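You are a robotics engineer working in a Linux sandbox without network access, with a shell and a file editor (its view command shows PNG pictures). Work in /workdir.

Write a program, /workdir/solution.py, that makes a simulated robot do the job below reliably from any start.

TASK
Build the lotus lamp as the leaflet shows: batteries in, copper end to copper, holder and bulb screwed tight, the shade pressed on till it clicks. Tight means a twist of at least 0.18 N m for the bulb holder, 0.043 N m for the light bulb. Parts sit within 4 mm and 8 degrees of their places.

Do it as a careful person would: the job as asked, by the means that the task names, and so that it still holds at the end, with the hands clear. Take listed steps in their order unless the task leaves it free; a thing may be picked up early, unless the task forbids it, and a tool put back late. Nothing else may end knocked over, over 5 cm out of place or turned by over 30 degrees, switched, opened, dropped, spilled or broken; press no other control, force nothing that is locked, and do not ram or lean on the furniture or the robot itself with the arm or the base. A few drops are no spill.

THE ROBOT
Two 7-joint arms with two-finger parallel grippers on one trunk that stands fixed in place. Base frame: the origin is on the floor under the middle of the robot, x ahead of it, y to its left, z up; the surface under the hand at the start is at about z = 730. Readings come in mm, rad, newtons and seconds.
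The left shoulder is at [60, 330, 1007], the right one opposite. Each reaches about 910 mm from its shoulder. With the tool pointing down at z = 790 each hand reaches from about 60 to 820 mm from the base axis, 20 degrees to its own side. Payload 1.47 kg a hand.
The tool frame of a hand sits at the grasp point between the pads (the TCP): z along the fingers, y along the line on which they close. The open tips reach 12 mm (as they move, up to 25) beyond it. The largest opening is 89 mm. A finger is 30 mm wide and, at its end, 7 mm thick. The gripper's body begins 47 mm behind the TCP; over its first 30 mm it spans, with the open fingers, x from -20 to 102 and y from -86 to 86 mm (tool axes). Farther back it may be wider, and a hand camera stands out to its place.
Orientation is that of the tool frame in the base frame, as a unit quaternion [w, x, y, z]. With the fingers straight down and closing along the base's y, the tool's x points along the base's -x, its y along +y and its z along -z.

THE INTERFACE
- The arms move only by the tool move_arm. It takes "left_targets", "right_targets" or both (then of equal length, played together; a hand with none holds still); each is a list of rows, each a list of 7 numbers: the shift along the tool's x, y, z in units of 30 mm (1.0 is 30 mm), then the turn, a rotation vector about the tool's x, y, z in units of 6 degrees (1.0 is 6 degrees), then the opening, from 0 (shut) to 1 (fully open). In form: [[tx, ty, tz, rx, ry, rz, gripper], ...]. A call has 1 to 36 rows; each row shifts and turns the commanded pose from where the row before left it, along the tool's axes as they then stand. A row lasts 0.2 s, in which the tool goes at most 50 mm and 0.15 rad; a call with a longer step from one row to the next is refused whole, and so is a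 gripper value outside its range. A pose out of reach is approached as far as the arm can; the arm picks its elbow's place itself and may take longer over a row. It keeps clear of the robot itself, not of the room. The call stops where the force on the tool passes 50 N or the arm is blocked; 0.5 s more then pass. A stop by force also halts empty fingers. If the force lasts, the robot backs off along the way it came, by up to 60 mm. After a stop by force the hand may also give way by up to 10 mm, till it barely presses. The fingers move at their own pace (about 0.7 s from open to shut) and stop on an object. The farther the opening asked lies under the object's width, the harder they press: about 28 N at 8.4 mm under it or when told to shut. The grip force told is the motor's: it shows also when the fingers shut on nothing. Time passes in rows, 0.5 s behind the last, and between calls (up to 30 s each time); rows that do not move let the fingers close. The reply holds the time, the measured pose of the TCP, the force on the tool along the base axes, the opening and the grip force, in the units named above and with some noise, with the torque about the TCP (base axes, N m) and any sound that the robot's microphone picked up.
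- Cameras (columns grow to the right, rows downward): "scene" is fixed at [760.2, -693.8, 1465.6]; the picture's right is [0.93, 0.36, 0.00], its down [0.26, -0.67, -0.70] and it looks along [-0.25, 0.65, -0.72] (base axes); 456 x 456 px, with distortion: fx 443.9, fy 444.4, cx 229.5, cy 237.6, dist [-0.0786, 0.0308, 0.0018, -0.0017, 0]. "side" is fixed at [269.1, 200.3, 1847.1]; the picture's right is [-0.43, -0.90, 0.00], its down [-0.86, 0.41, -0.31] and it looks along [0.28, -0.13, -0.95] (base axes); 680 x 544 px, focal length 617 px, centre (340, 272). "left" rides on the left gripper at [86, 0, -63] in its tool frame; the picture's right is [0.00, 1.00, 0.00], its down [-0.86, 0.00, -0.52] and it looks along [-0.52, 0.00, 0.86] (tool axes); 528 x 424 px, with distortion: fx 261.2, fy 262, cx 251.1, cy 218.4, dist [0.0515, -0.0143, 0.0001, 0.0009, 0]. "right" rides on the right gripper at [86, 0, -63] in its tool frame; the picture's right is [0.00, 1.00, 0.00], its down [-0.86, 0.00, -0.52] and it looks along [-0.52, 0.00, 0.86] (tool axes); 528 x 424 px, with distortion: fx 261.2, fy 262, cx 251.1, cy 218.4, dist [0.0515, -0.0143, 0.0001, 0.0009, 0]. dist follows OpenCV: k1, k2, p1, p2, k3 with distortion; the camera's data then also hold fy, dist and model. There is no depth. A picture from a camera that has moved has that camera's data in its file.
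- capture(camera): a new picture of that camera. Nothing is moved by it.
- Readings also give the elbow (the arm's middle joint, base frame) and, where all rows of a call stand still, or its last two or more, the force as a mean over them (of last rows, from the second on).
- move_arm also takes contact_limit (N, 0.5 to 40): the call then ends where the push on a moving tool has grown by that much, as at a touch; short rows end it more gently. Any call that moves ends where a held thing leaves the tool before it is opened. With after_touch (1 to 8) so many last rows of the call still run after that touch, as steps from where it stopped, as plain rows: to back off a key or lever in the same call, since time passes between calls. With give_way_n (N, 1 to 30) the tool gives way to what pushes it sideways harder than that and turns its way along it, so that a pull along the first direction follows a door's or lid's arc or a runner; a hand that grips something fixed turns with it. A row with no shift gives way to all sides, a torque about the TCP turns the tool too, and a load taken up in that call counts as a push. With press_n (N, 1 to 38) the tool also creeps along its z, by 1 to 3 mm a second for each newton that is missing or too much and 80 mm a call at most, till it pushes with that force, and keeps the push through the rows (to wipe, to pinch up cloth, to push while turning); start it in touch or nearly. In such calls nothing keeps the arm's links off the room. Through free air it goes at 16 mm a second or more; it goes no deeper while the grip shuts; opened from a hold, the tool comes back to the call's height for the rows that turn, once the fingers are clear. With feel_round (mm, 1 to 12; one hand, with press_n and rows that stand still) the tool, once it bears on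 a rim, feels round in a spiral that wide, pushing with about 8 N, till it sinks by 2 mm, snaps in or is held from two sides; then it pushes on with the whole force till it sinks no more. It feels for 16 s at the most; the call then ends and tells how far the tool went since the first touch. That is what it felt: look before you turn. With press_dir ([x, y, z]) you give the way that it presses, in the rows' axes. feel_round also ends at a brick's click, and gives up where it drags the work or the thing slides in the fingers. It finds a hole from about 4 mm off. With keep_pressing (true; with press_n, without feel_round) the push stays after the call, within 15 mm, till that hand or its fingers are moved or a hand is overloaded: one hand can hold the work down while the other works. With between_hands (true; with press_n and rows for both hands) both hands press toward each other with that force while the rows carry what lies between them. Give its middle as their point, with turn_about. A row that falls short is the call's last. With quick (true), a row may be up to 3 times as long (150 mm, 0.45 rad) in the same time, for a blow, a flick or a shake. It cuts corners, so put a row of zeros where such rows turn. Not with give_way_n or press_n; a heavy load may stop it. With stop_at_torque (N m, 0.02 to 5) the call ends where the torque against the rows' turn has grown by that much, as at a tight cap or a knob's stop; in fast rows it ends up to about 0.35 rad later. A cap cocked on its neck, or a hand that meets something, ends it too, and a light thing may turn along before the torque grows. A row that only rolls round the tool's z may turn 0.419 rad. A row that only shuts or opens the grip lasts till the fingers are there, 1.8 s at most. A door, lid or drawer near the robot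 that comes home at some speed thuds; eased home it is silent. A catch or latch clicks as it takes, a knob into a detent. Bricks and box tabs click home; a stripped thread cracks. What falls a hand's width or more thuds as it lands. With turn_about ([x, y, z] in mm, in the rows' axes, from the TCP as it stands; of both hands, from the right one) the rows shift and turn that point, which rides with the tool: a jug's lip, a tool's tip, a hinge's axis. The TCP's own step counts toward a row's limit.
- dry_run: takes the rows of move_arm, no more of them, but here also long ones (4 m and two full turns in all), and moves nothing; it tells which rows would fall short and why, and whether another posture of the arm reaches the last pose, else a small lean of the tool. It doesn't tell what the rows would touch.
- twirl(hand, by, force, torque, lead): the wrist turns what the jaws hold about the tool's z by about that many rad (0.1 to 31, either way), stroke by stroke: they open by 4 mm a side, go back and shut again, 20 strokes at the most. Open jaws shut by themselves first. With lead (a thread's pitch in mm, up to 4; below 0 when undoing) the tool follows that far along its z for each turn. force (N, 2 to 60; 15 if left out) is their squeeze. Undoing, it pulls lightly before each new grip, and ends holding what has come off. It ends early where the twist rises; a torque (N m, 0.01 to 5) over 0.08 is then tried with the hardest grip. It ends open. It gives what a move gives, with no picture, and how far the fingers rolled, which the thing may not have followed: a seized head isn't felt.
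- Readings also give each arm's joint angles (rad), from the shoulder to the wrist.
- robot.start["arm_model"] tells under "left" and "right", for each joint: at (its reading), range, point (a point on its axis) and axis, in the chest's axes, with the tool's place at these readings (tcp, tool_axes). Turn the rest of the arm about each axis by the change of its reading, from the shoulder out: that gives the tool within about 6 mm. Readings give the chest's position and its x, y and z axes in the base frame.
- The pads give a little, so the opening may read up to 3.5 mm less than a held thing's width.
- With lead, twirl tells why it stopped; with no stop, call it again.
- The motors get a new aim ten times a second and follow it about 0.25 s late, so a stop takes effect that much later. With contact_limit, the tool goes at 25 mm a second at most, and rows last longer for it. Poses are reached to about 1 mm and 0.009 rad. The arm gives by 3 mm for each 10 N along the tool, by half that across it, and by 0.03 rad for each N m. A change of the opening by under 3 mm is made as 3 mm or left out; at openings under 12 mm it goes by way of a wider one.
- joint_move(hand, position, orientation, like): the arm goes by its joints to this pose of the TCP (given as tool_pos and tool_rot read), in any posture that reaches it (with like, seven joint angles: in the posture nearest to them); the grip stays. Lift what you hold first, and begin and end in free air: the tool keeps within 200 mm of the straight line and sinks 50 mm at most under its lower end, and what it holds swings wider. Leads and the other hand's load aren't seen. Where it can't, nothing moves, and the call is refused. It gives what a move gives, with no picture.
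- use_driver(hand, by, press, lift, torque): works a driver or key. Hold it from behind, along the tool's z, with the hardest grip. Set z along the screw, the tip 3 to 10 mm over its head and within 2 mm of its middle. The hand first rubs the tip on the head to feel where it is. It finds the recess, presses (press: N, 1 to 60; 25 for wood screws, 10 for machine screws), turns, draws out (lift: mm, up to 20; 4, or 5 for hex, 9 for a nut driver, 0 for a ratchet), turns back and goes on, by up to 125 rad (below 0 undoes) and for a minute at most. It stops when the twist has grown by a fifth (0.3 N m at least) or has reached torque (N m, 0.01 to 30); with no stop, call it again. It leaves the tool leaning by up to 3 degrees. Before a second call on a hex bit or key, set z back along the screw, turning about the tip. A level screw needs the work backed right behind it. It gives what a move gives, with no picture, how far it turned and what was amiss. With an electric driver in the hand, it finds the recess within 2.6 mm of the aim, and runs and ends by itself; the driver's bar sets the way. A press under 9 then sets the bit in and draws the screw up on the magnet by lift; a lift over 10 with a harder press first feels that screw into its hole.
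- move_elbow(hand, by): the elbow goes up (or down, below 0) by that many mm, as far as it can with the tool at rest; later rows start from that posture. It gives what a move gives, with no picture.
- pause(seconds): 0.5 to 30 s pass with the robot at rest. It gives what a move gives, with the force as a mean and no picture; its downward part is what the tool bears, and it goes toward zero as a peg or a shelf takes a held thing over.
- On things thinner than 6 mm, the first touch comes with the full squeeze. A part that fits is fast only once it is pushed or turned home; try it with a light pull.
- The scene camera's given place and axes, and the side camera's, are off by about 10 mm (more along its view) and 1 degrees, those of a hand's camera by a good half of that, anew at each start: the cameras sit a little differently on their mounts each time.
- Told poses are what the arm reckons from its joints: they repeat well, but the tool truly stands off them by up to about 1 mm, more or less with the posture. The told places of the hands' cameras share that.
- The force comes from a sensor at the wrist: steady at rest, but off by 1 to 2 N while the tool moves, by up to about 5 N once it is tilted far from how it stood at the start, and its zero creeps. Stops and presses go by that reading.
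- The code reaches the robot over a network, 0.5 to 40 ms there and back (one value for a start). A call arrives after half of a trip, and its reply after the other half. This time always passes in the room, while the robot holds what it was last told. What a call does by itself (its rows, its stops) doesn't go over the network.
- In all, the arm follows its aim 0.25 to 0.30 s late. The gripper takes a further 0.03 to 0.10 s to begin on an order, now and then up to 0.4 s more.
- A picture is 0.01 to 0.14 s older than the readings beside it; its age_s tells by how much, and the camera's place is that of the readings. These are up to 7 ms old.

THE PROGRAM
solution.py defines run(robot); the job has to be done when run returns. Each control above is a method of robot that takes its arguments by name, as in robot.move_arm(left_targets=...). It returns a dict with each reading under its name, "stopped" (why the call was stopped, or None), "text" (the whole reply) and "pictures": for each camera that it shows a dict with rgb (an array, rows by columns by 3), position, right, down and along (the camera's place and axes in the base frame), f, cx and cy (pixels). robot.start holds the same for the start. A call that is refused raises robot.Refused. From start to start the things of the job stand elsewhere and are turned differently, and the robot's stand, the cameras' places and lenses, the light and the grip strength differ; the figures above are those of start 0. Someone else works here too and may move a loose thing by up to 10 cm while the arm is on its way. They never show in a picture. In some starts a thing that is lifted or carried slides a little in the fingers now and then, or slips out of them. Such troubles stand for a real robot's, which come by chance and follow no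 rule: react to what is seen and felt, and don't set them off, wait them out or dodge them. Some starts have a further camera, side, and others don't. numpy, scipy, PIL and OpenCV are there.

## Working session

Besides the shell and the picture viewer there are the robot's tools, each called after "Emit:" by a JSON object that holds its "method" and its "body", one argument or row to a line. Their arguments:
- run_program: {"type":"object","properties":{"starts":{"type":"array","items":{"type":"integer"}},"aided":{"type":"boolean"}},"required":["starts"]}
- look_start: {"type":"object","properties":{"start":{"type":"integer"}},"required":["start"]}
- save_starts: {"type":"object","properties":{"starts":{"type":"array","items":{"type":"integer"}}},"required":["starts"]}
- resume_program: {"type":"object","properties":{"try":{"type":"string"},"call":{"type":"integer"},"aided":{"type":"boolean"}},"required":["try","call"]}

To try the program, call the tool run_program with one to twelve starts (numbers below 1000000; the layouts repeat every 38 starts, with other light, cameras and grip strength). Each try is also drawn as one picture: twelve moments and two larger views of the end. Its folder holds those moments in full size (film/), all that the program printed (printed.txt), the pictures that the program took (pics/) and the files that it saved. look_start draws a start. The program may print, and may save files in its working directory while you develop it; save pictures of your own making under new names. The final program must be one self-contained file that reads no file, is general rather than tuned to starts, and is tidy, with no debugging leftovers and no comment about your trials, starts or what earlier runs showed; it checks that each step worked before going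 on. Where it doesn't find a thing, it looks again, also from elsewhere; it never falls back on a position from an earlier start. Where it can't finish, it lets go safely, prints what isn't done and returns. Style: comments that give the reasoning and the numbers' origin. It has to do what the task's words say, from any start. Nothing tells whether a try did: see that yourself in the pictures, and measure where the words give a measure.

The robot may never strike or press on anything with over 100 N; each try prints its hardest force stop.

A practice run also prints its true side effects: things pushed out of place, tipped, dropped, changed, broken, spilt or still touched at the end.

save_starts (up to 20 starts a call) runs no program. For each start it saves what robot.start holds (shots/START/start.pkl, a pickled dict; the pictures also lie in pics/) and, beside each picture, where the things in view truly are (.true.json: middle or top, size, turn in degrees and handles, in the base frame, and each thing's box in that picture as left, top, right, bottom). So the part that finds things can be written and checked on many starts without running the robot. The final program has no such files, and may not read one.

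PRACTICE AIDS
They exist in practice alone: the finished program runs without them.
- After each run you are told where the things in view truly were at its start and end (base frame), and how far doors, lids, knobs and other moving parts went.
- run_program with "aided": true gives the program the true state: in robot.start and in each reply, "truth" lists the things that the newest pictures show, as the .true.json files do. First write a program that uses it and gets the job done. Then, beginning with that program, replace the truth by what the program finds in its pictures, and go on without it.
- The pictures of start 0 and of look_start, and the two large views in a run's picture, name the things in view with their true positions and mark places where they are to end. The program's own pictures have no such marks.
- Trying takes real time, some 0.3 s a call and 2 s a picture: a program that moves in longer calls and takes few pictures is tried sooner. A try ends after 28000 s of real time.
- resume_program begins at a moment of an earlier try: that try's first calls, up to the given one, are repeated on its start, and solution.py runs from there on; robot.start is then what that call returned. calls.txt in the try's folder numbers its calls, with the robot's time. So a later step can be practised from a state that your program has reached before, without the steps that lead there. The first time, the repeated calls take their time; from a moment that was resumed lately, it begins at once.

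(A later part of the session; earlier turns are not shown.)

```bash
cd /workdir && cat src/c_view.py src/d_fit.py src/e_parts.py
```

```text
# ---------------------------------------------------------------- pictures

class View:
    """A picture of a hand's camera with the camera's corrected place."""

    def __init__(self, picture, arm):
        self.rgb = np.ascontiguousarray(picture["rgb"], np.uint8)
        self.focal = np.array([picture["f"], picture.get("fy", picture["f"])], float)
        self.centre = np.array([picture["cx"], picture["cy"]], float)
        self.dist = np.array(picture.get("dist", [0] * 5), float)
        axes = Rotation.from_matrix(np.array([picture["right"], picture["down"], picture["along"]]).T)
        self.told = pose(picture["position"], axes.as_matrix())
        self.hand, self.gap = arm.pose, arm.gap
        self.correct(arm.mount)
        # Logarithms make contrast independent of the light's strength: brightness, red-green, yellow-blue.
        log = np.log(cv2.GaussianBlur(self.rgb.astype(np.float32), (0, 0), 0.6) + 16)
        red, green, blue = cv2.split(log)
        self.tones = np.dstack([log.mean(2), 1.3 * (red - green), 1.3 * ((red + green) / 2 - blue)])

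    def correct(self, mount):
        frame = self.told @ pose(mount[:3], turn(mount[3:]))
        self.eye, self.axes = frame[:3, 3], frame[:3, :3]
        self.clear = np.zeros(self.rgb.shape[:2], np.uint8)
        self.clear[3:-3, 3:-3] = 1
        self.hide_hand(self.hand, self.gap)

    def hide(self, points):
        """Leaves out the part of the picture that a convex thing with these corners covers."""
        points = points[(points - self.eye) @ self.axes[:, 2] > 15]
        if len(points) > 2:
            cv2.fillConvexPoly(self.clear, cv2.convexHull(np.round(self.project(points)).astype(np.int32)), 0)

    def hide_hand(self, hand, gap):
        for box in gripper_boxes(gap)[:8]:
            self.hide(carry(hand, corners(box + [[-0.5], [0.5]])))

    def shows(self, points):
        column, row = np.clip(np.round(self.project(points)).astype(int), 0, np.array(self.clear.shape[::-1]) - 1).T
        return self.clear[row, column].T > 0

    def project(self, points):
        q = (points - self.eye) @ self.axes
        depth = np.maximum(q[..., 2], 1e-3)
        x, y = np.clip(q[..., 0] / depth, -2, 2), np.clip(q[..., 1] / depth, -2, 2)
        k1, k2, p1, p2, k3 = self.dist
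        r = np.minimum(x * x + y * y, 3)
        bent = [x * k + 2 * p1 * x * y + p2 * (r + 2 * x * x), y * k + p1 * (r + 2 * y * y) + 2 * p2 * x * y]
        return np.stack(bent, -1) * self.focal + self.centre

    def rays(self, pixels):
        """Unit directions of these pixels in the camera's own axes."""
        flat = ((pixels - self.centre) / self.focal).reshape(-1, 1, 2)
        flat = cv2.undistortPoints(flat, np.eye(3), self.dist).reshape(-1, 2)
        return unit(np.c_[flat, np.ones(len(flat))])

    def sample(self, image, points):
        """Values of the image where a 2D array of points shows; 0 outside the picture."""
        return cv2.remap(image, self.project(points).astype(np.float32), None, cv2.INTER_LINEAR)


def calibrate(views):
    """How the camera truly sits on the hand, from marks that show in two of its pictures.

    With the right mount the two rays to a mark meet. Returns the mount and the marks' places.
    """
    sift, matcher = cv2.SIFT_create(contrastThreshold=0.015), cv2.BFMatcher()
    found = []
    for view in views:
        marks, looks = sift.detectAndCompute(cv2.cvtColor(view.rgb, cv2.COLOR_RGB2GRAY), None)
        if len(marks) > 10:
            # OpenCV's SIFT reports its marks a quarter of a pixel too far right and down.
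            found.append((view.told, view.rays(np.array([m.pt for m in marks]) - 0.25), looks))
    pairs = [((a[0], b[0]), (a[1][best.queryIdx], b[1][best.trainIdx]))
             for a, b in itertools.combinations(found, 2)
             for best, second in matcher.knnMatch(a[2], b[2], 2)
             if best.distance < 0.7 * second.distance
             and a[1][best.queryIdx] @ b[1][best.trainIdx] < 0.9999]    # the fingers never move in the picture
    if len(pairs) < 60:
        raise Trouble("the pictures show too little to check the camera")
    frames, rays = (np.array(column) for column in zip(*pairs))

    def lines(mount):
        cameras = frames @ pose(mount[:3], turn(mount[3:]))
        return cameras[..., :3, 3], (cameras[..., :3, :3] @ rays[..., None])[..., 0]

    def misses(mount):
        eyes, ways = lines(mount)
        normals = np.cross(unit(eyes[:, 1] - eyes[:, 0])[:, None], ways)
        angles = (normals[:, 0] * ways[:, 1]).sum(1) / np.linalg.norm(normals, axis=(1, 2))
        return angles * views[0].focal[0]

    mount = np.zeros(6)
    for pixels in (5, 2, 0.7, 0.3):
        mount = least_squares(misses, mount, loss="cauchy", f_scale=pixels).x
    eyes, ways = lines(mount)
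    across = np.cross(ways[:, 0], ways[:, 1])
    square = np.maximum((across ** 2).sum(1), 1e-9)
    depth = (np.cross(eyes[:, 1] - eyes[:, 0], ways[:, 1]) * across).sum(1) / square
    sure = (abs(misses(mount)) < 0.5) & (square > 0.02) & (depth > 0)
    return mount, (eyes[:, 0] + ways[:, 0] * depth[:, None])[sure]


# ---------------------------------------------------------------- shapes and their fit to pictures

def spaced(line, step):
    """Points about a step apart along a broken line, and the line's direction at each."""
    points, ways = [], []
    for a, b in zip(line[:-1], line[1:]):
        count = max(1, round(np.linalg.norm(b - a) / step))
        points.append(a + (np.arange(count)[:, None] + 0.5) / count * (b - a))
        ways.append(np.tile(unit(b - a), (count, 1)))
    return np.vstack(points), np.vstack(ways)


def circle(radius, height, step):
    angles = np.linspace(0, 2 * np.pi, int(np.clip(2 * np.pi * radius / step, 12, 90)) + 1)
    return np.c_[radius * np.cos(angles), radius * np.sin(angles), np.full(len(angles), height)]


def box_edges(low, high):
    """Rows of point and the normals of the two faces that meet there, along the edges of a box."""
    box, rows = np.array([low, high], float), []
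    for axis, i, j in itertools.product(range(3), (0, 1), (0, 1)):
        first, second = (axis + 1) % 3, (axis + 2) % 3
        ends = box.copy()
        ends[:, first], ends[:, second] = box[i, first], box[j, second]
        rows += [[point, (2 * i - 1) * np.eye(3)[first], (2 * j - 1) * np.eye(3)[second]]
                 for point in spaced(ends, 2.5)[0]]
    return np.array(rows)


class Shape:
    """A body turned about z from a profile of (radius, height), with what stands out from it.

    rings are its sharp round edges; petal is half the rim of one of its fold petals;
    blocks are boxes on it, each there four times, mirrored in x and y.
    """

    def __init__(self, profile, rings, petal=(), fold=1, blocks=()):
        self.profile, self.petal, self.fold = np.array(profile, float), np.array(petal, float), fold
        self.middle = np.array([0, 0, self.profile[[0, -1], 1].mean()])
        wall, ways = spaced(self.profile, 2.0)
        slopes = np.arctan2(-ways[:, 0], ways[:, 1])
        # At a rounded outer corner the outline stays while the normal sweeps from one wall to the next.
        legs = np.diff(self.profile, axis=0)
        legs = np.arctan2(-legs[:, 0], legs[:, 1])
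        for corner, before, after in zip(self.profile[1:], legs, legs[1:]):
            if tuple(corner) not in rings:
                sweep = np.arange(before, after, 0.08)[1:]
                wall, slopes = np.vstack([wall, np.tile(corner, (len(sweep), 1))]), np.r_[slopes, sweep]
        self.wall = np.c_[wall, np.cos(slopes), np.sin(slopes)]
        self.blocks = [np.sort(np.array(block) * [x, y, 1], axis=0)
                       for block in blocks for x in (1, -1) for y in (1, -1)]
        self.creases = np.vstack([np.zeros((0, 3, 3))] + [box_edges(*block) for block in self.blocks])
        lines = [self.petal * [1, side, 1] @ turn(UP * 360 * k / fold).T
                 for k in range(fold) for side in (1, -1) if len(petal)]
        lines += [circle(*ring, 2.0) for ring in rings]
        self.points, self.ways = (np.vstack(column) for column in zip(*(spaced(line, 3.0) for line in lines)))

    def surface(self):
        """Points about 3 mm apart all over the shape."""
        skin = np.vstack([[0, self.profile[0, 1]], self.profile, [0, self.profile[-1, 1]]])
        points = [circle(radius, height, 3.0) for radius, height in np.vstack([spaced(skin, 3.0)[0], self.profile])]
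        points += [self.creases[:, 0]]
        if len(self.petal):
            rim = spaced(np.vstack([[10, 5, 3], self.petal]), 3.0)[0]       # petals spring from low on the hub
            # Across its width a petal is cupped, by 0.27 of its half width.
            blade = np.array([(x, y * t, z - 0.27 * y * (1 - t * t))
                              for x, y, z in rim for t in np.linspace(-1, 1, int(y / 1.5) + 2)])
            points += [blade @ turn(UP * 360 * k / self.fold).T for k in range(self.fold)]
        return np.vstack(points)

    def edges(self, eye):
        """The edge points that an eye sees, and for each the direction across the edge."""
        radius, height, out, up = self.wall.T
        cosine = (radius * out - up * (eye[2] - height)) / np.maximum(out * np.hypot(*eye[:2]), 1e-6)
        grazed = abs(cosine) < 1
        angle = np.arctan2(eye[1], eye[0]) + np.r_[np.arccos(cosine[grazed]), -np.arccos(cosine[grazed])]
        radius, height, out, up = np.tile(self.wall[grazed], (2, 1)).T
        facing = (self.creases[:, 1:] * (eye - self.creases[:, :1])).sum(2) > 0
        outline = self.creases[facing[:, 0] != facing[:, 1]]
        sharp = np.vstack([self.points, outline[:, 0]])
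        ways = np.vstack([self.ways, np.cross(outline[:, 1], outline[:, 2])])
        points = np.vstack([np.c_[radius * np.cos(angle), radius * np.sin(angle), height], sharp])
        normals = np.vstack([np.c_[out * np.cos(angle), out * np.sin(angle), up], unit(np.cross(ways, sharp - eye))])
        sight = points[:, None] + unit(eye - points)[:, None] * np.array([[1, 2, 4, 7, 11, 16, 22, 30]]).T
        body = np.interp(sight[..., 2] + 0.02, self.profile[:, 1], self.profile[:, 0], 0, 0)
        seen = (np.hypot(sight[..., 0], sight[..., 1]) > body - 0.25).all(1)
        for low, high in self.blocks:
            seen &= ~((sight > low + 0.05) & (sight < high - 0.05)).all(2).any(1)
        return points[seen], normals[seen]


class Line:
    """A straight edge, which can be fitted like a shape."""

    def __init__(self, ends):
        self.middle = ends.mean(0)
        self.points, self.ways = spaced(ends, 5.0)

    def edges(self, eye):
        return self.points, unit(np.cross(self.ways, self.points - eye))


def find_edges(shape, frame, views, reach):
    """Looks up to reach mm across each edge of the shape for an edge in the pictures.

    Returns rows of point, normal, offset of the edge found, its weight (0 to 1) and the pixel size.
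    """
    steps = np.linspace(-1, 1, 25)
    rows = [np.zeros((0, 9))]
    for view in views:
        points, normals = shape.edges(carry(inverse(frame), view.eye))
        points, normals = carry(frame, points), normals @ frame[:3, :3].T
        clear = view.shows(points)
        points, normals = points[clear], normals[clear]
        if not len(points):
            continue
        pixel = np.linalg.norm(points - view.eye, axis=1) / view.focal[0]
        span = np.maximum(reach, 1.5 * pixel)
        line = points[:, None] + normals[:, None] * (span[:, None] * steps)[..., None]
        half = (normals * 0.7 * pixel[:, None])[:, None]
        rise = np.linalg.norm(view.sample(view.tones, line + half) - view.sample(view.tones, line - half), axis=2)
        peak = np.zeros_like(rise)
        peak[:, 1:-1] = (rise[:, 1:-1] >= rise[:, :-2]) & (rise[:, 1:-1] > rise[:, 2:])
        each, best = np.arange(len(rise)), np.clip(np.argmax(peak * np.sqrt(rise) * np.exp(-steps ** 2), 1), 1, 23)
        before, top, after = (rise[each, best + k] for k in (-1, 0, 1))
        between = np.clip(0.5 * (before - after) / np.minimum(before - 2 * top + after, -1e-6), -0.5, 0.5)
        # Grain makes steps of about 0.03 in the tones; from 0.18 on an edge is beyond doubt.
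        weight = np.clip((top - 0.03) / 0.15, 0, 1) * peak[each, best]
        rows.append(np.c_[points, normals, (steps[best] + between / 12) * span, weight, pixel])
    return np.vstack(rows)


def agreement(shape, frame, views):
    """The share of the shape's edges, 0 to 1, that the pictures show within a pixel of their place."""
    rows = find_edges(shape, frame, views, 0)
    return (rows[:, 7] * np.exp(-0.5 * (rows[:, 6] / rows[:, 8]) ** 2)).sum() / max(len(rows), 30)


def fit(shape, guess, views, reach=4.0, slack=(20, 20, 20, 20, 20, 20), axes=np.eye(3)):
    """Moves the shape from the guess till its edges lie on those of the pictures.

    slack tells how far the guess may be wrong: mm along the axes, then degrees about them.
    """
    both = np.kron(np.eye(2), axes)
    stiffness = both @ np.diag(np.r_[slack[:3], np.radians(slack[3:])] ** -2.0) @ both.T
    frame = guess
    for span in reach * np.array([1, 1, 0.7, 0.7, 0.5, 0.35, 0.25, 0.2]):
        rows = find_edges(shape, frame, views, span)
        centre = carry(frame, shape.middle)
        slopes = np.c_[rows[:, 3:6], np.cross(rows[:, :3] - centre, rows[:, 3:6])]
        offset, weight, pixel = rows[:, 6:].T
        strayed = np.r_[centre - carry(guess, shape.middle), np.radians(turn_vector(frame[:3, :3] @ guess[:3, :3].T))]
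        change = np.zeros(6)
        for narrowing in (2, 3, 4, 5):
            misfit = (offset - slopes @ change) * narrowing / np.maximum(span, 2 * pixel)
            trust = weight / (1 + misfit ** 2) / (2 * pixel) ** 2
            change = np.linalg.solve(slopes.T @ (slopes * trust[:, None]) + stiffness,
                                     slopes.T @ (trust * offset) - stiffness @ strayed)
        frame = pose(centre + change[:3], turn(np.degrees(change[3:]))) @ shifted(frame, -centre)
    return frame


# ---------------------------------------------------------------- the parts
# Sizes were measured in close pictures. A part's z runs up its hole from its underside.

# Colours in the pictures' tones, counted from the grey of the table.
MOSS, GREEN, DULL_GREEN, LEAF_GREEN = (-0.7, -0.28, 0), (-0.85, -0.88, 0.1), (-0.9, -0.65, 0.17), (-0.9, -1.2, 0.16)
PINK, PALE_PINK, WHITE, BLACK = (-0.07, 0.72, -0.04), (0.09, 0.29, -0.02), (0.22, 0, 0), (-1.1, 0, 0)
YELLOW, AMBER, BLUE, COPPER = (-0.2, 0.16, 1.3), (-0.35, 0.35, 1.2), (-0.5, -0.32, -0.83), (-0.3, 0.47, 0.73)
GREY, WOOD, SHADED_WOOD = (0, 0, 0), (-0.19, 0.21, 0.45), (-0.9, 0.28, 0.57)


class Kind:
    """A kind of part.

    paints: its colours, each with the heights between which it shows.
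    grips: where the pads may close on it, as (width, lowest height for the fingertips, highest height).
    rolls: it may be found lying.
    """

    def __init__(self, name, shape, paints=(), grips=(), rolls=False, cloud=None):
        self.name, self.shape, self.paints, self.grips, self.rolls = name, shape, paints, grips, rolls
        self.cloud = shape.surface() if cloud is None else cloud
        self.height = shape.profile[-1, 1]
        self.radius = np.linalg.norm(self.cloud[:, :2], axis=1).max()
        self.period = 360 / shape.fold if shape.fold > 1 else 0     # after this turn it looks the same; 0 if round


class Thing:
    def __init__(self, kind, frame):
        self.kind, self.frame = kind, frame

    @property
    def centre(self):
        return carry(self.frame, self.kind.shape.middle)

    @property
    def cloud(self):
        return carry(self.frame, self.kind.cloud)


def turned(profile, sharp, *holes, **more):
    """A shape whose profile has sharp edges at the listed corners."""
    return Shape(profile, [profile[k] for k in sharp] + list(holes), **more)


def hub(radius, height, petal=(), fold=1):
    """A ring with the 9 mm hole for the stem; petals hide its lower edge."""
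    return turned([(radius, 0), (radius, height)], [1] if petal else [0, 1], (4.3, height), petal=petal, fold=fold)


STEM_TOP = 228.0
FOOT_PROFILE = [(59.7, 0), (59.7, 12.5), (58.9, 14)]
CRADLE = 25.0           # a battery lies this far beside the stem, along the foot's x, with its axis 21 high
FOOT = Kind("lamp foot", turned(FOOT_PROFILE, [0, 2], fold=2, blocks=[
    [(25.8, CRADLE - 10.2, 14), (29.8, CRADLE + 10.2, 26.5)],       # contact plate
    [(15.5, CRADLE + 7.5, 14), (25.8, CRADLE + 10.2, 22)],          # the fins beside it
    [(15.5, CRADLE - 10.2, 14), (25.8, CRADLE - 7.5, 22)]]), [(MOSS, 0, 99)])
STEM = Kind("stem", turned([(4, 14), (4, STEM_TOP)], [1]), grips=[(8, 207, 226), (8, 218, 227)])
BATTERY = Kind("battery", turned([(6.8, -25), (6.8, 23.2)], [0, 1], (6.8, 9.2)),
               [(BLUE, -99, 9), (COPPER, 10, 99)], [(13.6, -9, 9)], rolls=True)
COVER = Kind("foot cover", turned([(54.4, 0), (54.4, 16.7), (49.7, 23.6), (11.7, 23.61), (11.7, 40)],
                                  [0, 1, 2, 4], (4.3, 40)), [(GREEN, 0, 99)], [(23, 27, 40)])
SLEEVE = Kind("stem sleeve", hub(8.8, 16), [(DULL_GREEN, 0, 99)], [(17.6, 2, 16)], rolls=True)
LEAF = Kind("leaf pair", hub(11, 12, [(14, 10.5, 7.4), (22, 16.9, 10.7), (32, 20.6, 13.5), (42, 20.8, 14.7),
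                                      (54, 17.1, 14.5), (66, 9.6, 12.7), (76.3, 0, 9.7)], 2),
            [(LEAF_GREEN, 0, 99)], [(22, 3, 12)])
CALYX = Kind("calyx", hub(13.2, 14, [(15, 7.7, 3.8), (20, 10, 4.6), (26, 9.8, 5.6), (32, 6.7, 6.1), (39.5, 0, 7)], 5),
             [(LEAF_GREEN, 0, 99)], [(26, 7, 14)])
LARGE = Kind("large petal tier", hub(11.2, 16, [(43.4, 26.1, 16), (56.2, 22, 20.5), (69, 13.2, 25.6),
                                                (81.7, 0, 31.4)], 6), [(PINK, 0, 99)], [(22, 9, 16)])
MEDIUM = Kind("medium petal tier", hub(11.2, 16, [(37.1, 21.8, 19.4), (45.7, 19.6, 24.5), (54.4, 12, 31.9),
                                                  (63, 0, 41.3)], 6), [(PALE_PINK, 0, 99)], [(22, 9.5, 16)])
SMALL = Kind("small petal tier", hub(11.2, 16, [(33.3, 18.3, 23.4), (37.8, 16.2, 27), (42.4, 10.5, 34.3),
                                                (46.9, 0, 45.5)], 6), [(WHITE, 16, 16)], [(22, 10.5, 16)])
SPACER = Kind("spacer", hub(9.2, 9), [(WHITE, 0, 99)], [(18, 1.5, 9)], rolls=True)
CROWN = Kind("stamen crown", hub(12.2, 10), [(YELLOW, 10, 10)], [(42.6, 2, 10)],
             cloud=np.vstack([hub(12.2, 10).surface(), circle(21.3, 3, 3), circle(21.3, 8, 3)]))    # with its stamens
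HOLDER = Kind("bulb holder", turned([(16.1, 0), (16.1, 19), (11.8, 19.01), (11.8, 33)], [0, 1, 3], (7.3, 33)),
              [(BLACK, 0, 99)], [(32, 8, 19), (23.6, 21, 33)], rolls=True)
BULB = Kind("light bulb", turned([(5, 0), (6.3, 2), (6.3, 14), (7.6, 14.01), (11, 22), (11.15, 35.7), (7.8, 43),
                                  (3, 45)], [3]), [(WHITE, 17, 99)], [(22.2, 21, 37)], rolls=True)
SHADE = Kind("shade", turned([(15.7, 0), (17, 8), (20.5, 18), (22, 30), (19.7, 42), (14.5, 52), (6, 60), (3, 63)],
                             [0], (12, 0)), [(AMBER, 0, 99)], [(44, 23, 37)], rolls=True)
STAND = Kind("wooden ring", turned([(13, 0), (13, 10)], [0, 1], (8, 10)), [(SHADED_WOOD, 10, 10)])

# The leaflet's order after the batteries: kind, height of its underside above the table
# (the hubs' heights summed up) and the turn of its petals from the foot's y, across the batteries.
STACK = [(COVER, 14, 0), (SLEEVE, 54, 0), (LEAF, 70, 60), (SLEEVE, 82, 0), (LEAF, 98, 150), (SLEEVE, 110, 0),
         (CALYX, 126, 0), (LARGE, 140, 0), (SPACER, 156, 0), (MEDIUM, 165, 30), (SPACER, 181, 0),
         (SMALL, 190, 0), (CROWN, 206, 0), (HOLDER, 216, 0), (BULB, 236, 0), (SHADE, 236, 0)]
```

```bash
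cd /workdir && cat src/f_map.py src/g_lamp.py
```

```text
# ---------------------------------------------------------------- finding the parts

CELL = 2.0


def likeness(tones, colour):
    """How near the tones are to a colour, 0 to 1. Shading shifts brightness, and glare pales strong colours."""
    spread = [0.12 if colour == WHITE else 0.4, 0.06 + 0.3 * abs(colour[1]), 0.06 + 0.3 * abs(colour[2])]
    off = (tones - np.float32(colour)) / np.float32(spread)
    if colour == WHITE:
        off[..., 0] = np.minimum(off[..., 0], 0)
    if colour == BLACK:
        off[..., 0] = np.maximum(off[..., 0], 0)
    return np.exp(-0.5 * (off ** 2).sum(-1))


def disc(radius):
    size = 2 * round(radius / CELL) + 1
    return cv2.getStructuringElement(cv2.MORPH_ELLIPSE, (size, size))


def patches(mask):
    """Outlines of the patches in a mask, largest first, without thin strands."""
    mask = cv2.morphologyEx(np.uint8(mask), cv2.MORPH_OPEN, disc(6))
    outlines = cv2.findContours(mask, cv2.RETR_EXTERNAL, cv2.CHAIN_APPROX_SIMPLE)[0]
    if not outlines:
        raise Trouble("the table and its boards are not to be seen")
    return sorted(outlines, key=cv2.contourArea, reverse=True)


def best_fit(kind, guess, views, enough):
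    """The best fit of a part near the guess, however it is tipped, and its agreement with the pictures."""
    shape, rot = kind.shape, guess[:3, :3]
    upright = turn(swing(rot[:, 2], UP)) @ rot
    starts = [rot, upright] + [rot @ turn(level(0) * 180)] * kind.rolls
    always = len(starts)
    starts += [upright @ turn(UP * kind.period * k / 3) for k in (1, 2) if 0 < kind.period < 90]
    starts += [turn(level(way) * tip) @ upright for tip in ((35, 90, 65) if kind.rolls else (16,))
               for way in range(0, 360, 30 if tip == 90 else 60)]
    centre, bottom = carry(guess, shape.middle), carry(guess, kind.cloud)[:, 2].min()
    best, score = guess, 0.0
    for count, start in enumerate(starts):
        if count >= always and score > enough:
            break
        frame = pose(centre, start) @ pose(-shape.middle)
        frame[2, 3] += bottom - carry(frame, kind.cloud)[:, 2].min()
        frame = fit(shape, frame, views, np.clip(kind.radius / 2, 5, 8))
        # A part sunk into the table would hide its ill-fitting end, so sinking counts against it.
        agreed = agreement(shape, frame, views) - 0.08 * max(0, TABLE - 3 - carry(frame, kind.cloud)[:, 2].min())
        if agreed > score:
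            best, score = frame, agreed
    return best, score


class Map:
    """The table from above: the median of the pictures, laid on a plane half way up the low parts.

    Tall things (the stem, the hands) fall on different cells in each picture and drop out.
    """

    def __init__(self, views, leaflet):
        self.views = views
        x, y = np.meshgrid(np.arange(180, 960, CELL), np.arange(-640, 820, CELL), indexing="ij")
        self.grid = np.dstack([x, y, np.full(x.shape, TABLE + 15)])
        layers = np.array([view.sample(view.tones, self.grid) for view in views])
        seen = np.array([view.shows(self.grid) & (unit(view.eye - self.grid)[..., 2] > 0.65) for view in views])
        covered = seen.any(0)

        # The grey table is the bright ground with the least colour; it is each picture's white balance.
        rough = self.median(layers, seen)
        bright = covered & (rough[..., 0] > np.median(rough[covered, 0]) - 0.15)
        tint = np.linalg.norm(rough[..., 1:], axis=2)
        grey = bright & (tint < np.percentile(tint[bright], 40))
        for layer, cells in zip(layers, seen):
            layer -= np.median(layer[cells & grey] if (cells & grey).sum() > 200 else rough[grey], axis=0)
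        self.tones = self.median(layers, seen)

        self.bare, wood = (likeness(self.tones, colour) > 0.5 for colour in (GREY, WOOD))
        self.table = cv2.fillConvexPoly(np.zeros(x.shape, np.uint8), cv2.convexHull(patches(self.bare)[0]), 1) > 0
        self.boards = np.any([self.board(patch) for patch in patches(wood & self.table)[:2]], axis=0)
        # White parts are hardly brighter than the table, so its uneven lighting is taken out.
        ground = np.float32((self.bare | wood) & self.table)
        light = cv2.GaussianBlur(ground * (self.tones[..., 0] - np.float32(WOOD[0]) * wood), (0, 0), 12)
        self.tones[..., 0] -= light / (cv2.GaussianBlur(ground, (0, 0), 12) + 0.02)

        # The leaflet's drawings look like parts, so the ground at and behind it is not searched.
        behind = np.zeros(covered.shape, np.uint8)
        behind[self.cells(leaflet)] = 1
        behind = cv2.dilate(np.maximum.accumulate(behind, axis=0), disc(60)) > 0
        self.free = (cv2.dilate(np.uint8(self.table), disc(10)) > 0) & ~behind & (x < 880)

    @staticmethod
    def median(layers, seen):
        ranked = np.sort(np.where(seen[..., None], layers, np.float32(9)), axis=0)
        count = seen.sum(0)[None, ..., None]
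        low, high = (np.take_along_axis(ranked, np.maximum(k, 0), 0)[0] for k in ((count - 1) // 2, count // 2))
        return np.where(count[0] > 0, (low + high) / 2, np.float32(-0.5))

    def board(self, patch):
        """The cells of the board that shows as this patch, and 2 mm round it. Its sides are fitted one by one."""
        ends = self.grid[0, 0, :2] + CELL * cv2.boxPoints(cv2.minAreaRect(patch))[:, ::-1]
        ends = np.c_[ends, np.full(4, BOARD)]
        inside = True
        for side in zip(ends, np.roll(ends, 1, axis=0)):
            views = [view for view in self.views if unit(view.eye - np.mean(side, axis=0))[2] > 0.65]
            frame = fit(Line(np.array(side)), pose(), views, 14, (20, 20, 0.01, 0.01, 0.01, 5))
            a, b = carry(frame, np.array(side))
            inward = unit(np.cross(UP, b - a))
            inside &= (self.grid - a) @ inward * np.sign((ends.mean(0) - a) @ inward) > -2
        return inside

    def cells(self, points):
        index = np.round((points[..., :2] - self.grid[0, 0, :2]) / CELL).astype(int)
        return tuple(np.moveaxis(np.clip(index, 0, np.array(self.grid.shape[:2]) - 1), -1, 0))

    def ground(self, points):
        return np.where(self.boards[self.cells(points)], BOARD, TABLE)

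    def footprint(self, points, margin=0):
        mask = np.zeros(self.free.shape, np.uint8)
        mask[self.cells(points)] = 1
        return cv2.dilate(cv2.morphologyEx(mask, cv2.MORPH_CLOSE, disc(4)), disc(margin)) > 0

    def matches(self, kind):
        """For each cell, how well the part's colours match there, and the best way for it to lie."""
        ways = [turn(UP * yaw) for yaw in np.arange(0, kind.period or 1, 10)]
        if kind.rolls:
            ways += [turn(level(way) * 90) for way in range(0, 360, 15 if kind.height > 20 else 60)]
        colours = [likeness(self.tones, colour) * self.free for colour, _, _ in kind.paints]
        half = int(np.linalg.norm(kind.cloud - kind.shape.middle, axis=1).max() / CELL) + 7
        scores = []
        for way in ways:
            cells = np.round((kind.cloud - kind.shape.middle) @ way.T / CELL).astype(int)[:, :2] + half
            score = 0
            for colour, (paint, low, high) in zip(colours, kind.paints):
                inside = np.zeros((2 * half + 1,) * 2, np.uint8)
                inside[tuple(cells[(kind.cloud[:, 2] >= low) & (kind.cloud[:, 2] <= high)].T)] = 1
                inside = cv2.morphologyEx(inside, cv2.MORPH_CLOSE, disc(2))
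                halo = np.float32(cv2.dilate(inside, disc(10)) - cv2.dilate(inside, disc(2)))
                score += cv2.filter2D(colour, -1, np.float32(inside / inside.sum() - halo / halo.sum()))
            scores.append(score / len(colours))
        best = np.max(scores, axis=0)
        if kind in (SMALL, SPACER):     # white hardly shows on the table, but the hub's dark hole does
            brightness = self.tones[..., 0].copy()
            ring = cv2.circle(np.zeros((7, 7), np.uint8), (3, 3), 3, 1)
            best = np.maximum(best, 0) / 2 + np.clip(cv2.erode(brightness, ring) - brightness, 0, 0.5)
        return best, np.array(ways)[np.argmax(scores, axis=0)]

    def find(self, kind, count, refuted=()):
        """The likeliest parts of the kind. Colour proposes places; the edges in the pictures decide.

        refuted are places where a close look has not borne one out. The ground under a part is not searched again.
        """
        score, ways = self.matches(kind)
        score *= self.free
        found = []
        for _ in range(count + 6):
            cell = np.unravel_index(np.argmax(score), score.shape)
            place, colour = self.grid[cell], float(score[cell])
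            if colour < 0.08 or sum(merit > colour + 0.7 for merit, _ in found) >= count:
                break
            score[np.linalg.norm(self.grid - place, axis=2) < 18] = 0
            guess = shifted(pose(rot=ways[cell]) @ pose(-kind.shape.middle), place)
            guess[2, 3] += self.ground(place) - carry(guess, kind.cloud)[:, 2].min()
            views = sorted((view for view in self.views if view.shows(place)),
                           key=lambda view: np.linalg.norm(view.eye - place))
            frame, agreed = best_fit(kind, guess, views[:5], 0.72)
            thing = Thing(kind, frame)
            if abs(thing.cloud[:, 2].min() - TABLE - 3) < 10 and np.linalg.norm((thing.centre - place)[:2]) < 14:
                doubts = sum(np.linalg.norm(spot - thing.centre) < 12 for spot in refuted)
                found.append((agreed + colour - 0.4 * doubts, thing))
                thing.why = (round(colour, 2), round(float(agreed), 2))  # DBG
        things = []
        for _, thing in sorted(found, key=lambda entry: -entry[0]):
            if len(things) < count and self.free[self.cells(thing.centre)]:
                things.append(thing)
                self.free &= ~self.footprint(thing.cloud, 3)
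        return things

    def distances(self, mask):
        """For each cell, how far it is to the nearest cell of the mask."""
        return CELL * cv2.distanceTransform(np.uint8(~mask), cv2.DIST_L2, cv2.DIST_MASK_PRECISE)


def leaflet_marks(marks):
    """Of the marks in the room, those in a dense patch above the parts' height."""
    marks = marks[(marks[:, 2] > TABLE + 60) & (marks[:, 2] < TABLE + 300)]
    places = np.unique(np.round(marks / 10), axis=0) * 10
    return places[(np.linalg.norm(places[:, None] - places, axis=2) < 45).sum(1) > 5]



# ---------------------------------------------------------------- the lamp

SURE = 0.56     # the lamp's agreement is above this where it stands, and near 0.2 elsewhere


class Lamp:
    """The foot and its stem, with the parts put on so far. It is fitted to pictures like one shape."""

    middle = np.zeros(3)

    def __init__(self, frame):
        self.frame, self.parts = frame, []      # the parts' frames count from the foot's
        self.body, self.girth = np.zeros((0, 3)), np.zeros(320)
        self.add(FOOT, pose())
        self.add(STEM, pose())

    def add(self, kind, frame):
        self.parts.append(Thing(kind, frame))
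        self.body = np.vstack([self.body, self.parts[-1].cloud])
        if kind is not BATTERY:
            radius, height = kind.shape.profile.T
            self.girth = np.maximum(self.girth, np.interp(np.arange(320) - frame[2, 3], height, radius, 0, 0))

    def count(self, kind):
        return sum(part.kind is kind for part in self.parts)

    @property
    def cloud(self):
        return carry(self.frame, self.body)

    @property
    def top(self):
        return self.body[:, 2].max()

    def edges(self, eye):
        """As for a shape, without the edges inside another part or behind one."""
        found = [(part.frame, *part.kind.shape.edges(carry(inverse(part.frame), eye))) for part in self.parts]
        points = np.vstack([carry(frame, points) for frame, points, _ in found])
        normals = np.vstack([normals @ frame[:3, :3].T for frame, _, normals in found])
        sight = points[:, None] + unit(eye - points)[:, None] * np.array([[2, 6, 12, 20]]).T
        girth = self.girth[np.clip(np.round(sight[..., 2]).astype(int), 0, len(self.girth) - 1)]
        seen = (np.hypot(sight[..., 0], sight[..., 1]) > girth - 1).all(1)

        # A depth map with cells of 0.014 rad, in which the body's points leave few holes.
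        rays = (np.vstack([self.body, points]) - eye) @ turn(swing(UP, unit(UP * 120 - eye)))
        depth = np.linalg.norm(rays, axis=1)
        cell = np.round((rays[:, :2] / depth[:, None] + 1) / 0.014) @ [150, 1]
        nearest = np.full(150 * 150, np.inf)
        np.minimum.at(nearest, cell.astype(int), depth)
        seen &= (depth < nearest[cell.astype(int)] + 30)[len(self.body):]
        return points[seen], normals[seen]

    def match(self, guess, views, reach=3.0, slack=(30, 30, 0.03, 0.03, 0.03, 5)):
        frame = fit(self, guess, views, reach, slack)
        return agreement(self, frame, views), frame

    def locate(self, views, least=0.0):
        """Corrects the frame from the pictures, if it is off by more than least, and tells by how much."""
        score, frame = self.match(self.frame, views)
        say("    lamp", round(score, 2), frame[:3, 3], round(bearing(frame[:3, 0]), 1), (frame - self.frame)[:2, 3])  # DBG
        if score < SURE:
            found = self.search(views)
            say("    SEARCHED", round(found[0], 2), found[1][:3, 3], round(bearing(found[1][:3, 0]), 1), found[1][:3, 2])  # DBG
            if found[0] > score + 0.05:
                score, frame = found
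        if score < 0.35:
            raise Trouble("the lamp is not where it stood")
        moved = np.linalg.norm(carry(frame, self.body[::50]) - carry(self.frame, self.body[::50]), axis=1).mean()
        if moved > least:
            self.frame = frame
        return moved

    def search(self, views):
        """Tries every turn; failing that, every place within the 100 mm that a thing may be moved, nearest first."""
        def best(guesses, enough, *how):
            result = (0.0, self.frame)
            for guess in guesses:
                score, frame = self.match(guess, views, *how)
                if score > result[0] + 0.02:
                    result = (score, frame)
                if score > enough:
                    break
            return result

        turns = [pose(rot=turn(UP * yaw)) for yaw in sorted(range(-90, 90, 9), key=abs)]
        score, frame = best([self.frame @ change for change in turns], 1.0)
        if score < SURE:
            steps = sorted(itertools.product(range(-108, 109, 18), repeat=2), key=np.linalg.norm)
            places = [shifted(self.frame, [x, y, 0]) for x, y in steps if np.hypot(x, y) < 115]
            frame = best(places, SURE, 14.0, (30, 30, 0.1, 0.03, 0.03, 0.1))[1]
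            frame = best([frame @ change for change in turns], 1.0)[1]
        # It may now stand on a board or across a board's edge, which tips it by 3 degrees.
        score, frame = self.match(frame, views, 6.0, (30, 30, 4, 1, 1, 5))
        if frame[2, 3] > TABLE + 3.5 or frame[2, 2] < np.cos(np.radians(1.5)):
            return score, frame
        return self.match(pose([*frame[:2, 3], TABLE], turn(UP * bearing(frame[:3, 0]))), views)

    def copper_end(self, side, views):
        """Toward which end of the foot's x, 1 or -1, the cradle on that side of the stem has its copper plate."""
        warmth = {}
        for end in (1, -1):
            plate = np.array([[(end * x, side * CRADLE + y, z) for y in range(-6, 7, 2)]
                              for x, z in ((25.8, 19), (25.8, 23), (27, 26.5), (28.5, 26.5))])
            tones = np.vstack([view.sample(view.tones, carry(self.frame, plate)) for view in views])
            warmth[end] = np.percentile(tones[..., 1] + tones[..., 2], 85)
        say("    copper", side, warmth)  # DBG
        return max(warmth, key=warmth.get)
```

```bash
cd /workdir && cat src/h_plan.py src/dbg.py
```

```text
# ---------------------------------------------------------------- planning

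FLIP = turn([180, 0, 0])


def box_distance(hand, boxes, points):
    """How far the points keep from the boxes of a hand at this pose, 40 at most; below 0 if one is inside."""
    local = (points - hand[:3, 3]) @ hand[:3, :3]
    local = local[((local > boxes[:, 0].min(0) - 40) & (local < boxes[:, 1].max(0) + 40)).all(1), None]
    return np.maximum(boxes[:, 0] - local, local - boxes[:, 1]).max(2).min(initial=40)


class Room:
    """What an arm has to keep clear of: the ground, and points on everything that stands on it."""

    def __init__(self, ground, clouds):
        self.ground, self.points = ground, np.vstack(clouds)
        self.tall = self.points[self.points[:, 2] > TABLE + 100][::3]

    def headroom(self, hand, boxes):
        points = carry(hand, np.vstack([corners(box) for box in boxes]))
        return (points[:, 2] - self.ground(points)).min()

    def clearance(self, arm, hand, boxes):
        forearm = np.linalg.norm(self.tall[:, None] - arm.forearm(hand), axis=2).min(initial=100) - 60
        return min(box_distance(hand, boxes, self.points), forearm)

    def routes(self, arm, goal, boxes):
        """Ways for the hand to get to the goal, the clearest and shortest first."""
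        start, routes = arm.command, [[goal]]
        for height in (860, 940, 1010, 1070, 1120):
            if height > min(start[2, 3], goal[2, 3]):
                up, over = (arm.drawn_in(shifted(end, UP * max(0, height - end[2, 3]))) for end in (start, goal))
                heading = arm.heading(start[:3, 3] + goal[:3, 3] - arm.shoulder)
                near = pose([*(arm.shoulder + 400 * level(heading))[:2], height], tool(heading))
                routes += [[up, goal], [over, goal], [up, over, goal], [up, near, over, goal]]

        def cost(route):
            total = 0
            for hand in arm.path(route, 30):
                space = min(self.clearance(arm, hand, boxes), self.headroom(hand, boxes))
                total += 1 + max(0, 35 - space) ** 2 / 25 + 200 * (space < 3) + min(arm.strain(hand) / 5, 30)
            return total

        return sorted(routes, key=cost)

    def viewpoints(self, arm, point, distance):
        """Two poses from which the camera sees the point from 50 degrees apart, or None."""
        sight = turn([0, 8 - CAMERA_TILT, 0]) @ UP      # 8 degrees off the camera's axis, away from the fingers
        boxes = gripper_boxes(FULL_GAP)
        for back, aside, lean in itertools.product((0, 40, 90), (0, 35, -35, 70, -70), (15, 35, -5, 55, -25)):
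            yaw = arm.heading(point) + aside
            rots = [turn(level(yaw) * side) @ tool(yaw, lean) for side in (-25, 25)]
            hands = [pose(point - rot @ (CAMERA + (distance + back) * sight), rot) for rot in rots]
            if all(arm.strain(hand) < 6 and self.clearance(arm, hand, boxes) > 20
                   and self.headroom(hand, boxes) > 20 for hand in hands):
                return hands
        return None

    def grasps(self, arm, thing):
        """Ways to take the thing, best first, each as (cost, pose of the hand, width gripped)."""
        kind, found = thing.kind, []
        for cost, rot, lean, frame in self.approaches(arm, thing):
            # The costs found below only add, so later approaches cannot beat what is there.
            while found and found[0][0] <= cost:
                yield found.pop(0)
            options = [option for grip in kind.grips for beside in (0, -5, 5, -10, 10)
                       for option in self.settle(arm, Thing(kind, frame), rot, lean, grip, beside)]
            found += [(cost + more, hand, width) for more, hand, width in sorted(options, key=lambda o: o[0])[:2]]
            found.sort(key=lambda option: option[0])
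        yield from found

    @staticmethod
    def approaches(arm, thing):
        """Tool orientations whose pads lie nearly along the thing's axis, with a cost for each, cheapest first."""
        kind, found = thing.kind, []
        leans = [(lean, abs(lean) / 3) for lean in range(-30, 51, 10)]
        if kind.rolls or kind is STEM:
            leans += [(lean, 6 + abs(lean - 90) / 3) for lean in range(60, 121, 15)]
        if kind is BATTERY:     # leaning along it lets the hand pass the stem
            leans = [(90 + lean, abs(lean - 42) / 3) for lean in range(24, 61, 6)]
        # A leaf is taken across its blades or, with a corner of each finger in their hollow, along them.
        sides = [side + by for side in range(0, 360, 90) for by in (0, 7, -7)] if kind is LEAF else range(0, 360, 10)
        frames = [thing.frame]
        if kind in (BATTERY, SLEEVE, SPACER):       # either end may point to the camera's side
            frames.append(thing.frame @ pose(2 * kind.shape.middle * (kind is not BATTERY), FLIP))
        for frame, side, (lean, cost), twist in itertools.product(frames, sides, leans, (0, 6, -6, 12, -12)):
            rot = frame[:3, :3] @ turn(level(side) * twist) @ tool(side, lean)
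            slant = np.degrees(np.arccos(np.clip(-rot[2, 2], -1, 1)))
            if slant < 62 and (twist == 0 or abs(lean) < 55):
                hand = pose(carry(frame, UP * kind.grips[0][1]) - 22 * rot[:, 2], rot)
                cost += arm.strain(hand) + abs(twist) + slant / 8 + abs(arm.roll(hand)) / 40
                found.append((cost, rot, lean, frame))
        return sorted((entry for entry in found if np.isfinite(entry[0])), key=lambda entry: entry[0])[:400]

    def settle(self, arm, thing, rot, lean, grip, beside):
        """Sinks the fingers over the thing as deep as they can go; gives that grasp, if it holds."""
        width, low, high = grip
        shut, spread = gripper_boxes(width + 1), gripper_boxes(width + 9)
        tip, axis = fingertip(width), thing.frame[:3, 2]
        line = carry(thing.frame, np.arange(low, high)[:, None] * UP)
        hand = pose(line.mean(0) - rot @ [beside, 0, tip - 12], rot)
        back = (1.2 - self.headroom(hand, shut[[0, 3]])) / -rot[2, 2]
        if lean < 55:
            tips = carry(inverse(thing.frame) @ hand, np.vstack([corners(shut[0]), corners(shut[3])]))
            back = max(back, (low - tips[:, 2].min()) / -(rot[:, 2] @ axis))
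        for more in (0, 1.5, 3, 4.5):
            raised = hand @ pose([0, 0, -max(back, 0) - more])
            x, _, z = carry(inverse(raised), line).T
            held = np.flatnonzero((abs(x) < 14) & (z < tip - (2.5 if abs(lean - 90) < 20 else 0.5)))
            if len(held) < 3:
                return
            own = min(box_distance(raised, boxes, thing.cloud) for boxes in (shut, spread))
            space = min(self.clearance(arm, raised @ pose([0, 0, -up]), spread) for up in (0, 25))
            if own > -1.6 and space > -3 and self.headroom(raised, spread[6:]) > 8:
                cost = 2.5 * max(0, 8 - len(held)) + abs(x[held].mean()) / 4 + abs(held.mean() - len(line) / 2) / 4
                yield cost + max(0, 8 - space) ** 2 / 2 + 3 * max(0, -own), raised, width
                return


def upright_in(hand, thing):
    """The thing's frame; of a part with two like ends, the one whose z points up the tool or to the camera's side."""
    if thing.kind in (SLEEVE, SPACER) and thing.frame[:3, 2] @ (hand[:3, 0] - hand[:3, 2]) < 0:
        return thing.frame @ pose(2 * thing.kind.shape.middle, FLIP)
    return thing.frame



import builtins, pickle, time, traceback, os
_log = open('log.txt', 'a')
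np.set_printoptions(precision=2, suppress=True, linewidth=200)
def say(*a): builtins.print(*a, file=_log, flush=True)
_now = {'clock': 0, 'n': 0, 't0': time.time(), 'crops': [], 'k': 0}
def clock(): return '%.0f s, call %d, real %.0f' % (_now['clock'], _now['n'], time.time() - _now['t0'])
def where(): return [f'{f.name}:{f.lineno}' for f in traceback.extract_tb(__import__('sys').exc_info()[2])][1:]
_read = Arm.read
def read(self, reply):
    _read(self, reply); _now['clock'] = reply.get('clock', 0)
    self.text = ' | '.join(l for l in reply.get('text', '').split('\n') if not any(k in l for k in ('tool_', 'elbow', 'joint', 'chest', 'finger_', 'wrist_', 'clock', 'mean force')))
    if 'heard' in reply.get('text', ''): say('    HEARD', self.text)
Arm.read = read
_shots = []
def look(self):
    pic = self.robot.capture(camera=self.side)["pictures"][self.side]
    view = View(pic, self); view.number = len(_shots)
    _shots.append(dict(side=self.side, pose=self.pose, gap=self.gap, mount=self.mount, pic={k: (cv2.imencode('.png', np.asarray(v, np.uint8))[1] if k == 'rgb' else v) for k, v in pic.items()}))
    return view
Arm.look = look
_fits = []
def draw(shape, frame, views, label):
    _fits.append((label, frame, [(v.number, v.eye) for v in views]))
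    for v in views:
        pts = carry(frame, shape.edges(carry(inverse(frame), v.eye))[0])
        if not len(pts): continue
        uv = v.project(pts); lo, hi = np.clip(uv.min(0), 0, 528), np.clip(uv.max(0), 0, 528); c = (lo + hi) / 2; h = (hi - lo).max() * .6 + 6; S = 100 / h
        M = np.array([[S, 0, 100 - S * c[0]], [0, S, 100 - S * c[1]]]); im = cv2.warpAffine(v.rgb[..., ::-1].copy(), M, (200, 200), flags=cv2.INTER_CUBIC)
        im = (255 * (im / 255.) ** .8).astype(np.uint8)
        for q in uv[v.shows(pts)]: cv2.circle(im, tuple(int(a * 8) for a in M @ [*q, 1]), 3, (0, 0, 255), -1, cv2.LINE_AA, 3)
        cv2.putText(im, '%d %s' % (v.number, label), (2, 12), cv2.FONT_HERSHEY_SIMPLEX, .42, (0, 255, 255), 1)
        _now['crops'].append(im)
def dump():
    pickle.dump(dict(shots=_shots, fits=_fits, crops=[cv2.imencode('.jpg', c)[1] for c in _now['crops']]), open('dbg.pkl', 'wb'))
class _Counted:
    def __init__(s, r): s._r = r
    def __getattr__(s, k):
        f = getattr(s._r, k)
        if k in ('start', 'Refused'): return f
        def g(**kw):
            _now['n'] += 1
            return f(**kw)
        return g
_run = run
def run(robot):
    try: _run(_Counted(robot))
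    finally: say('end', clock()); dump()
```

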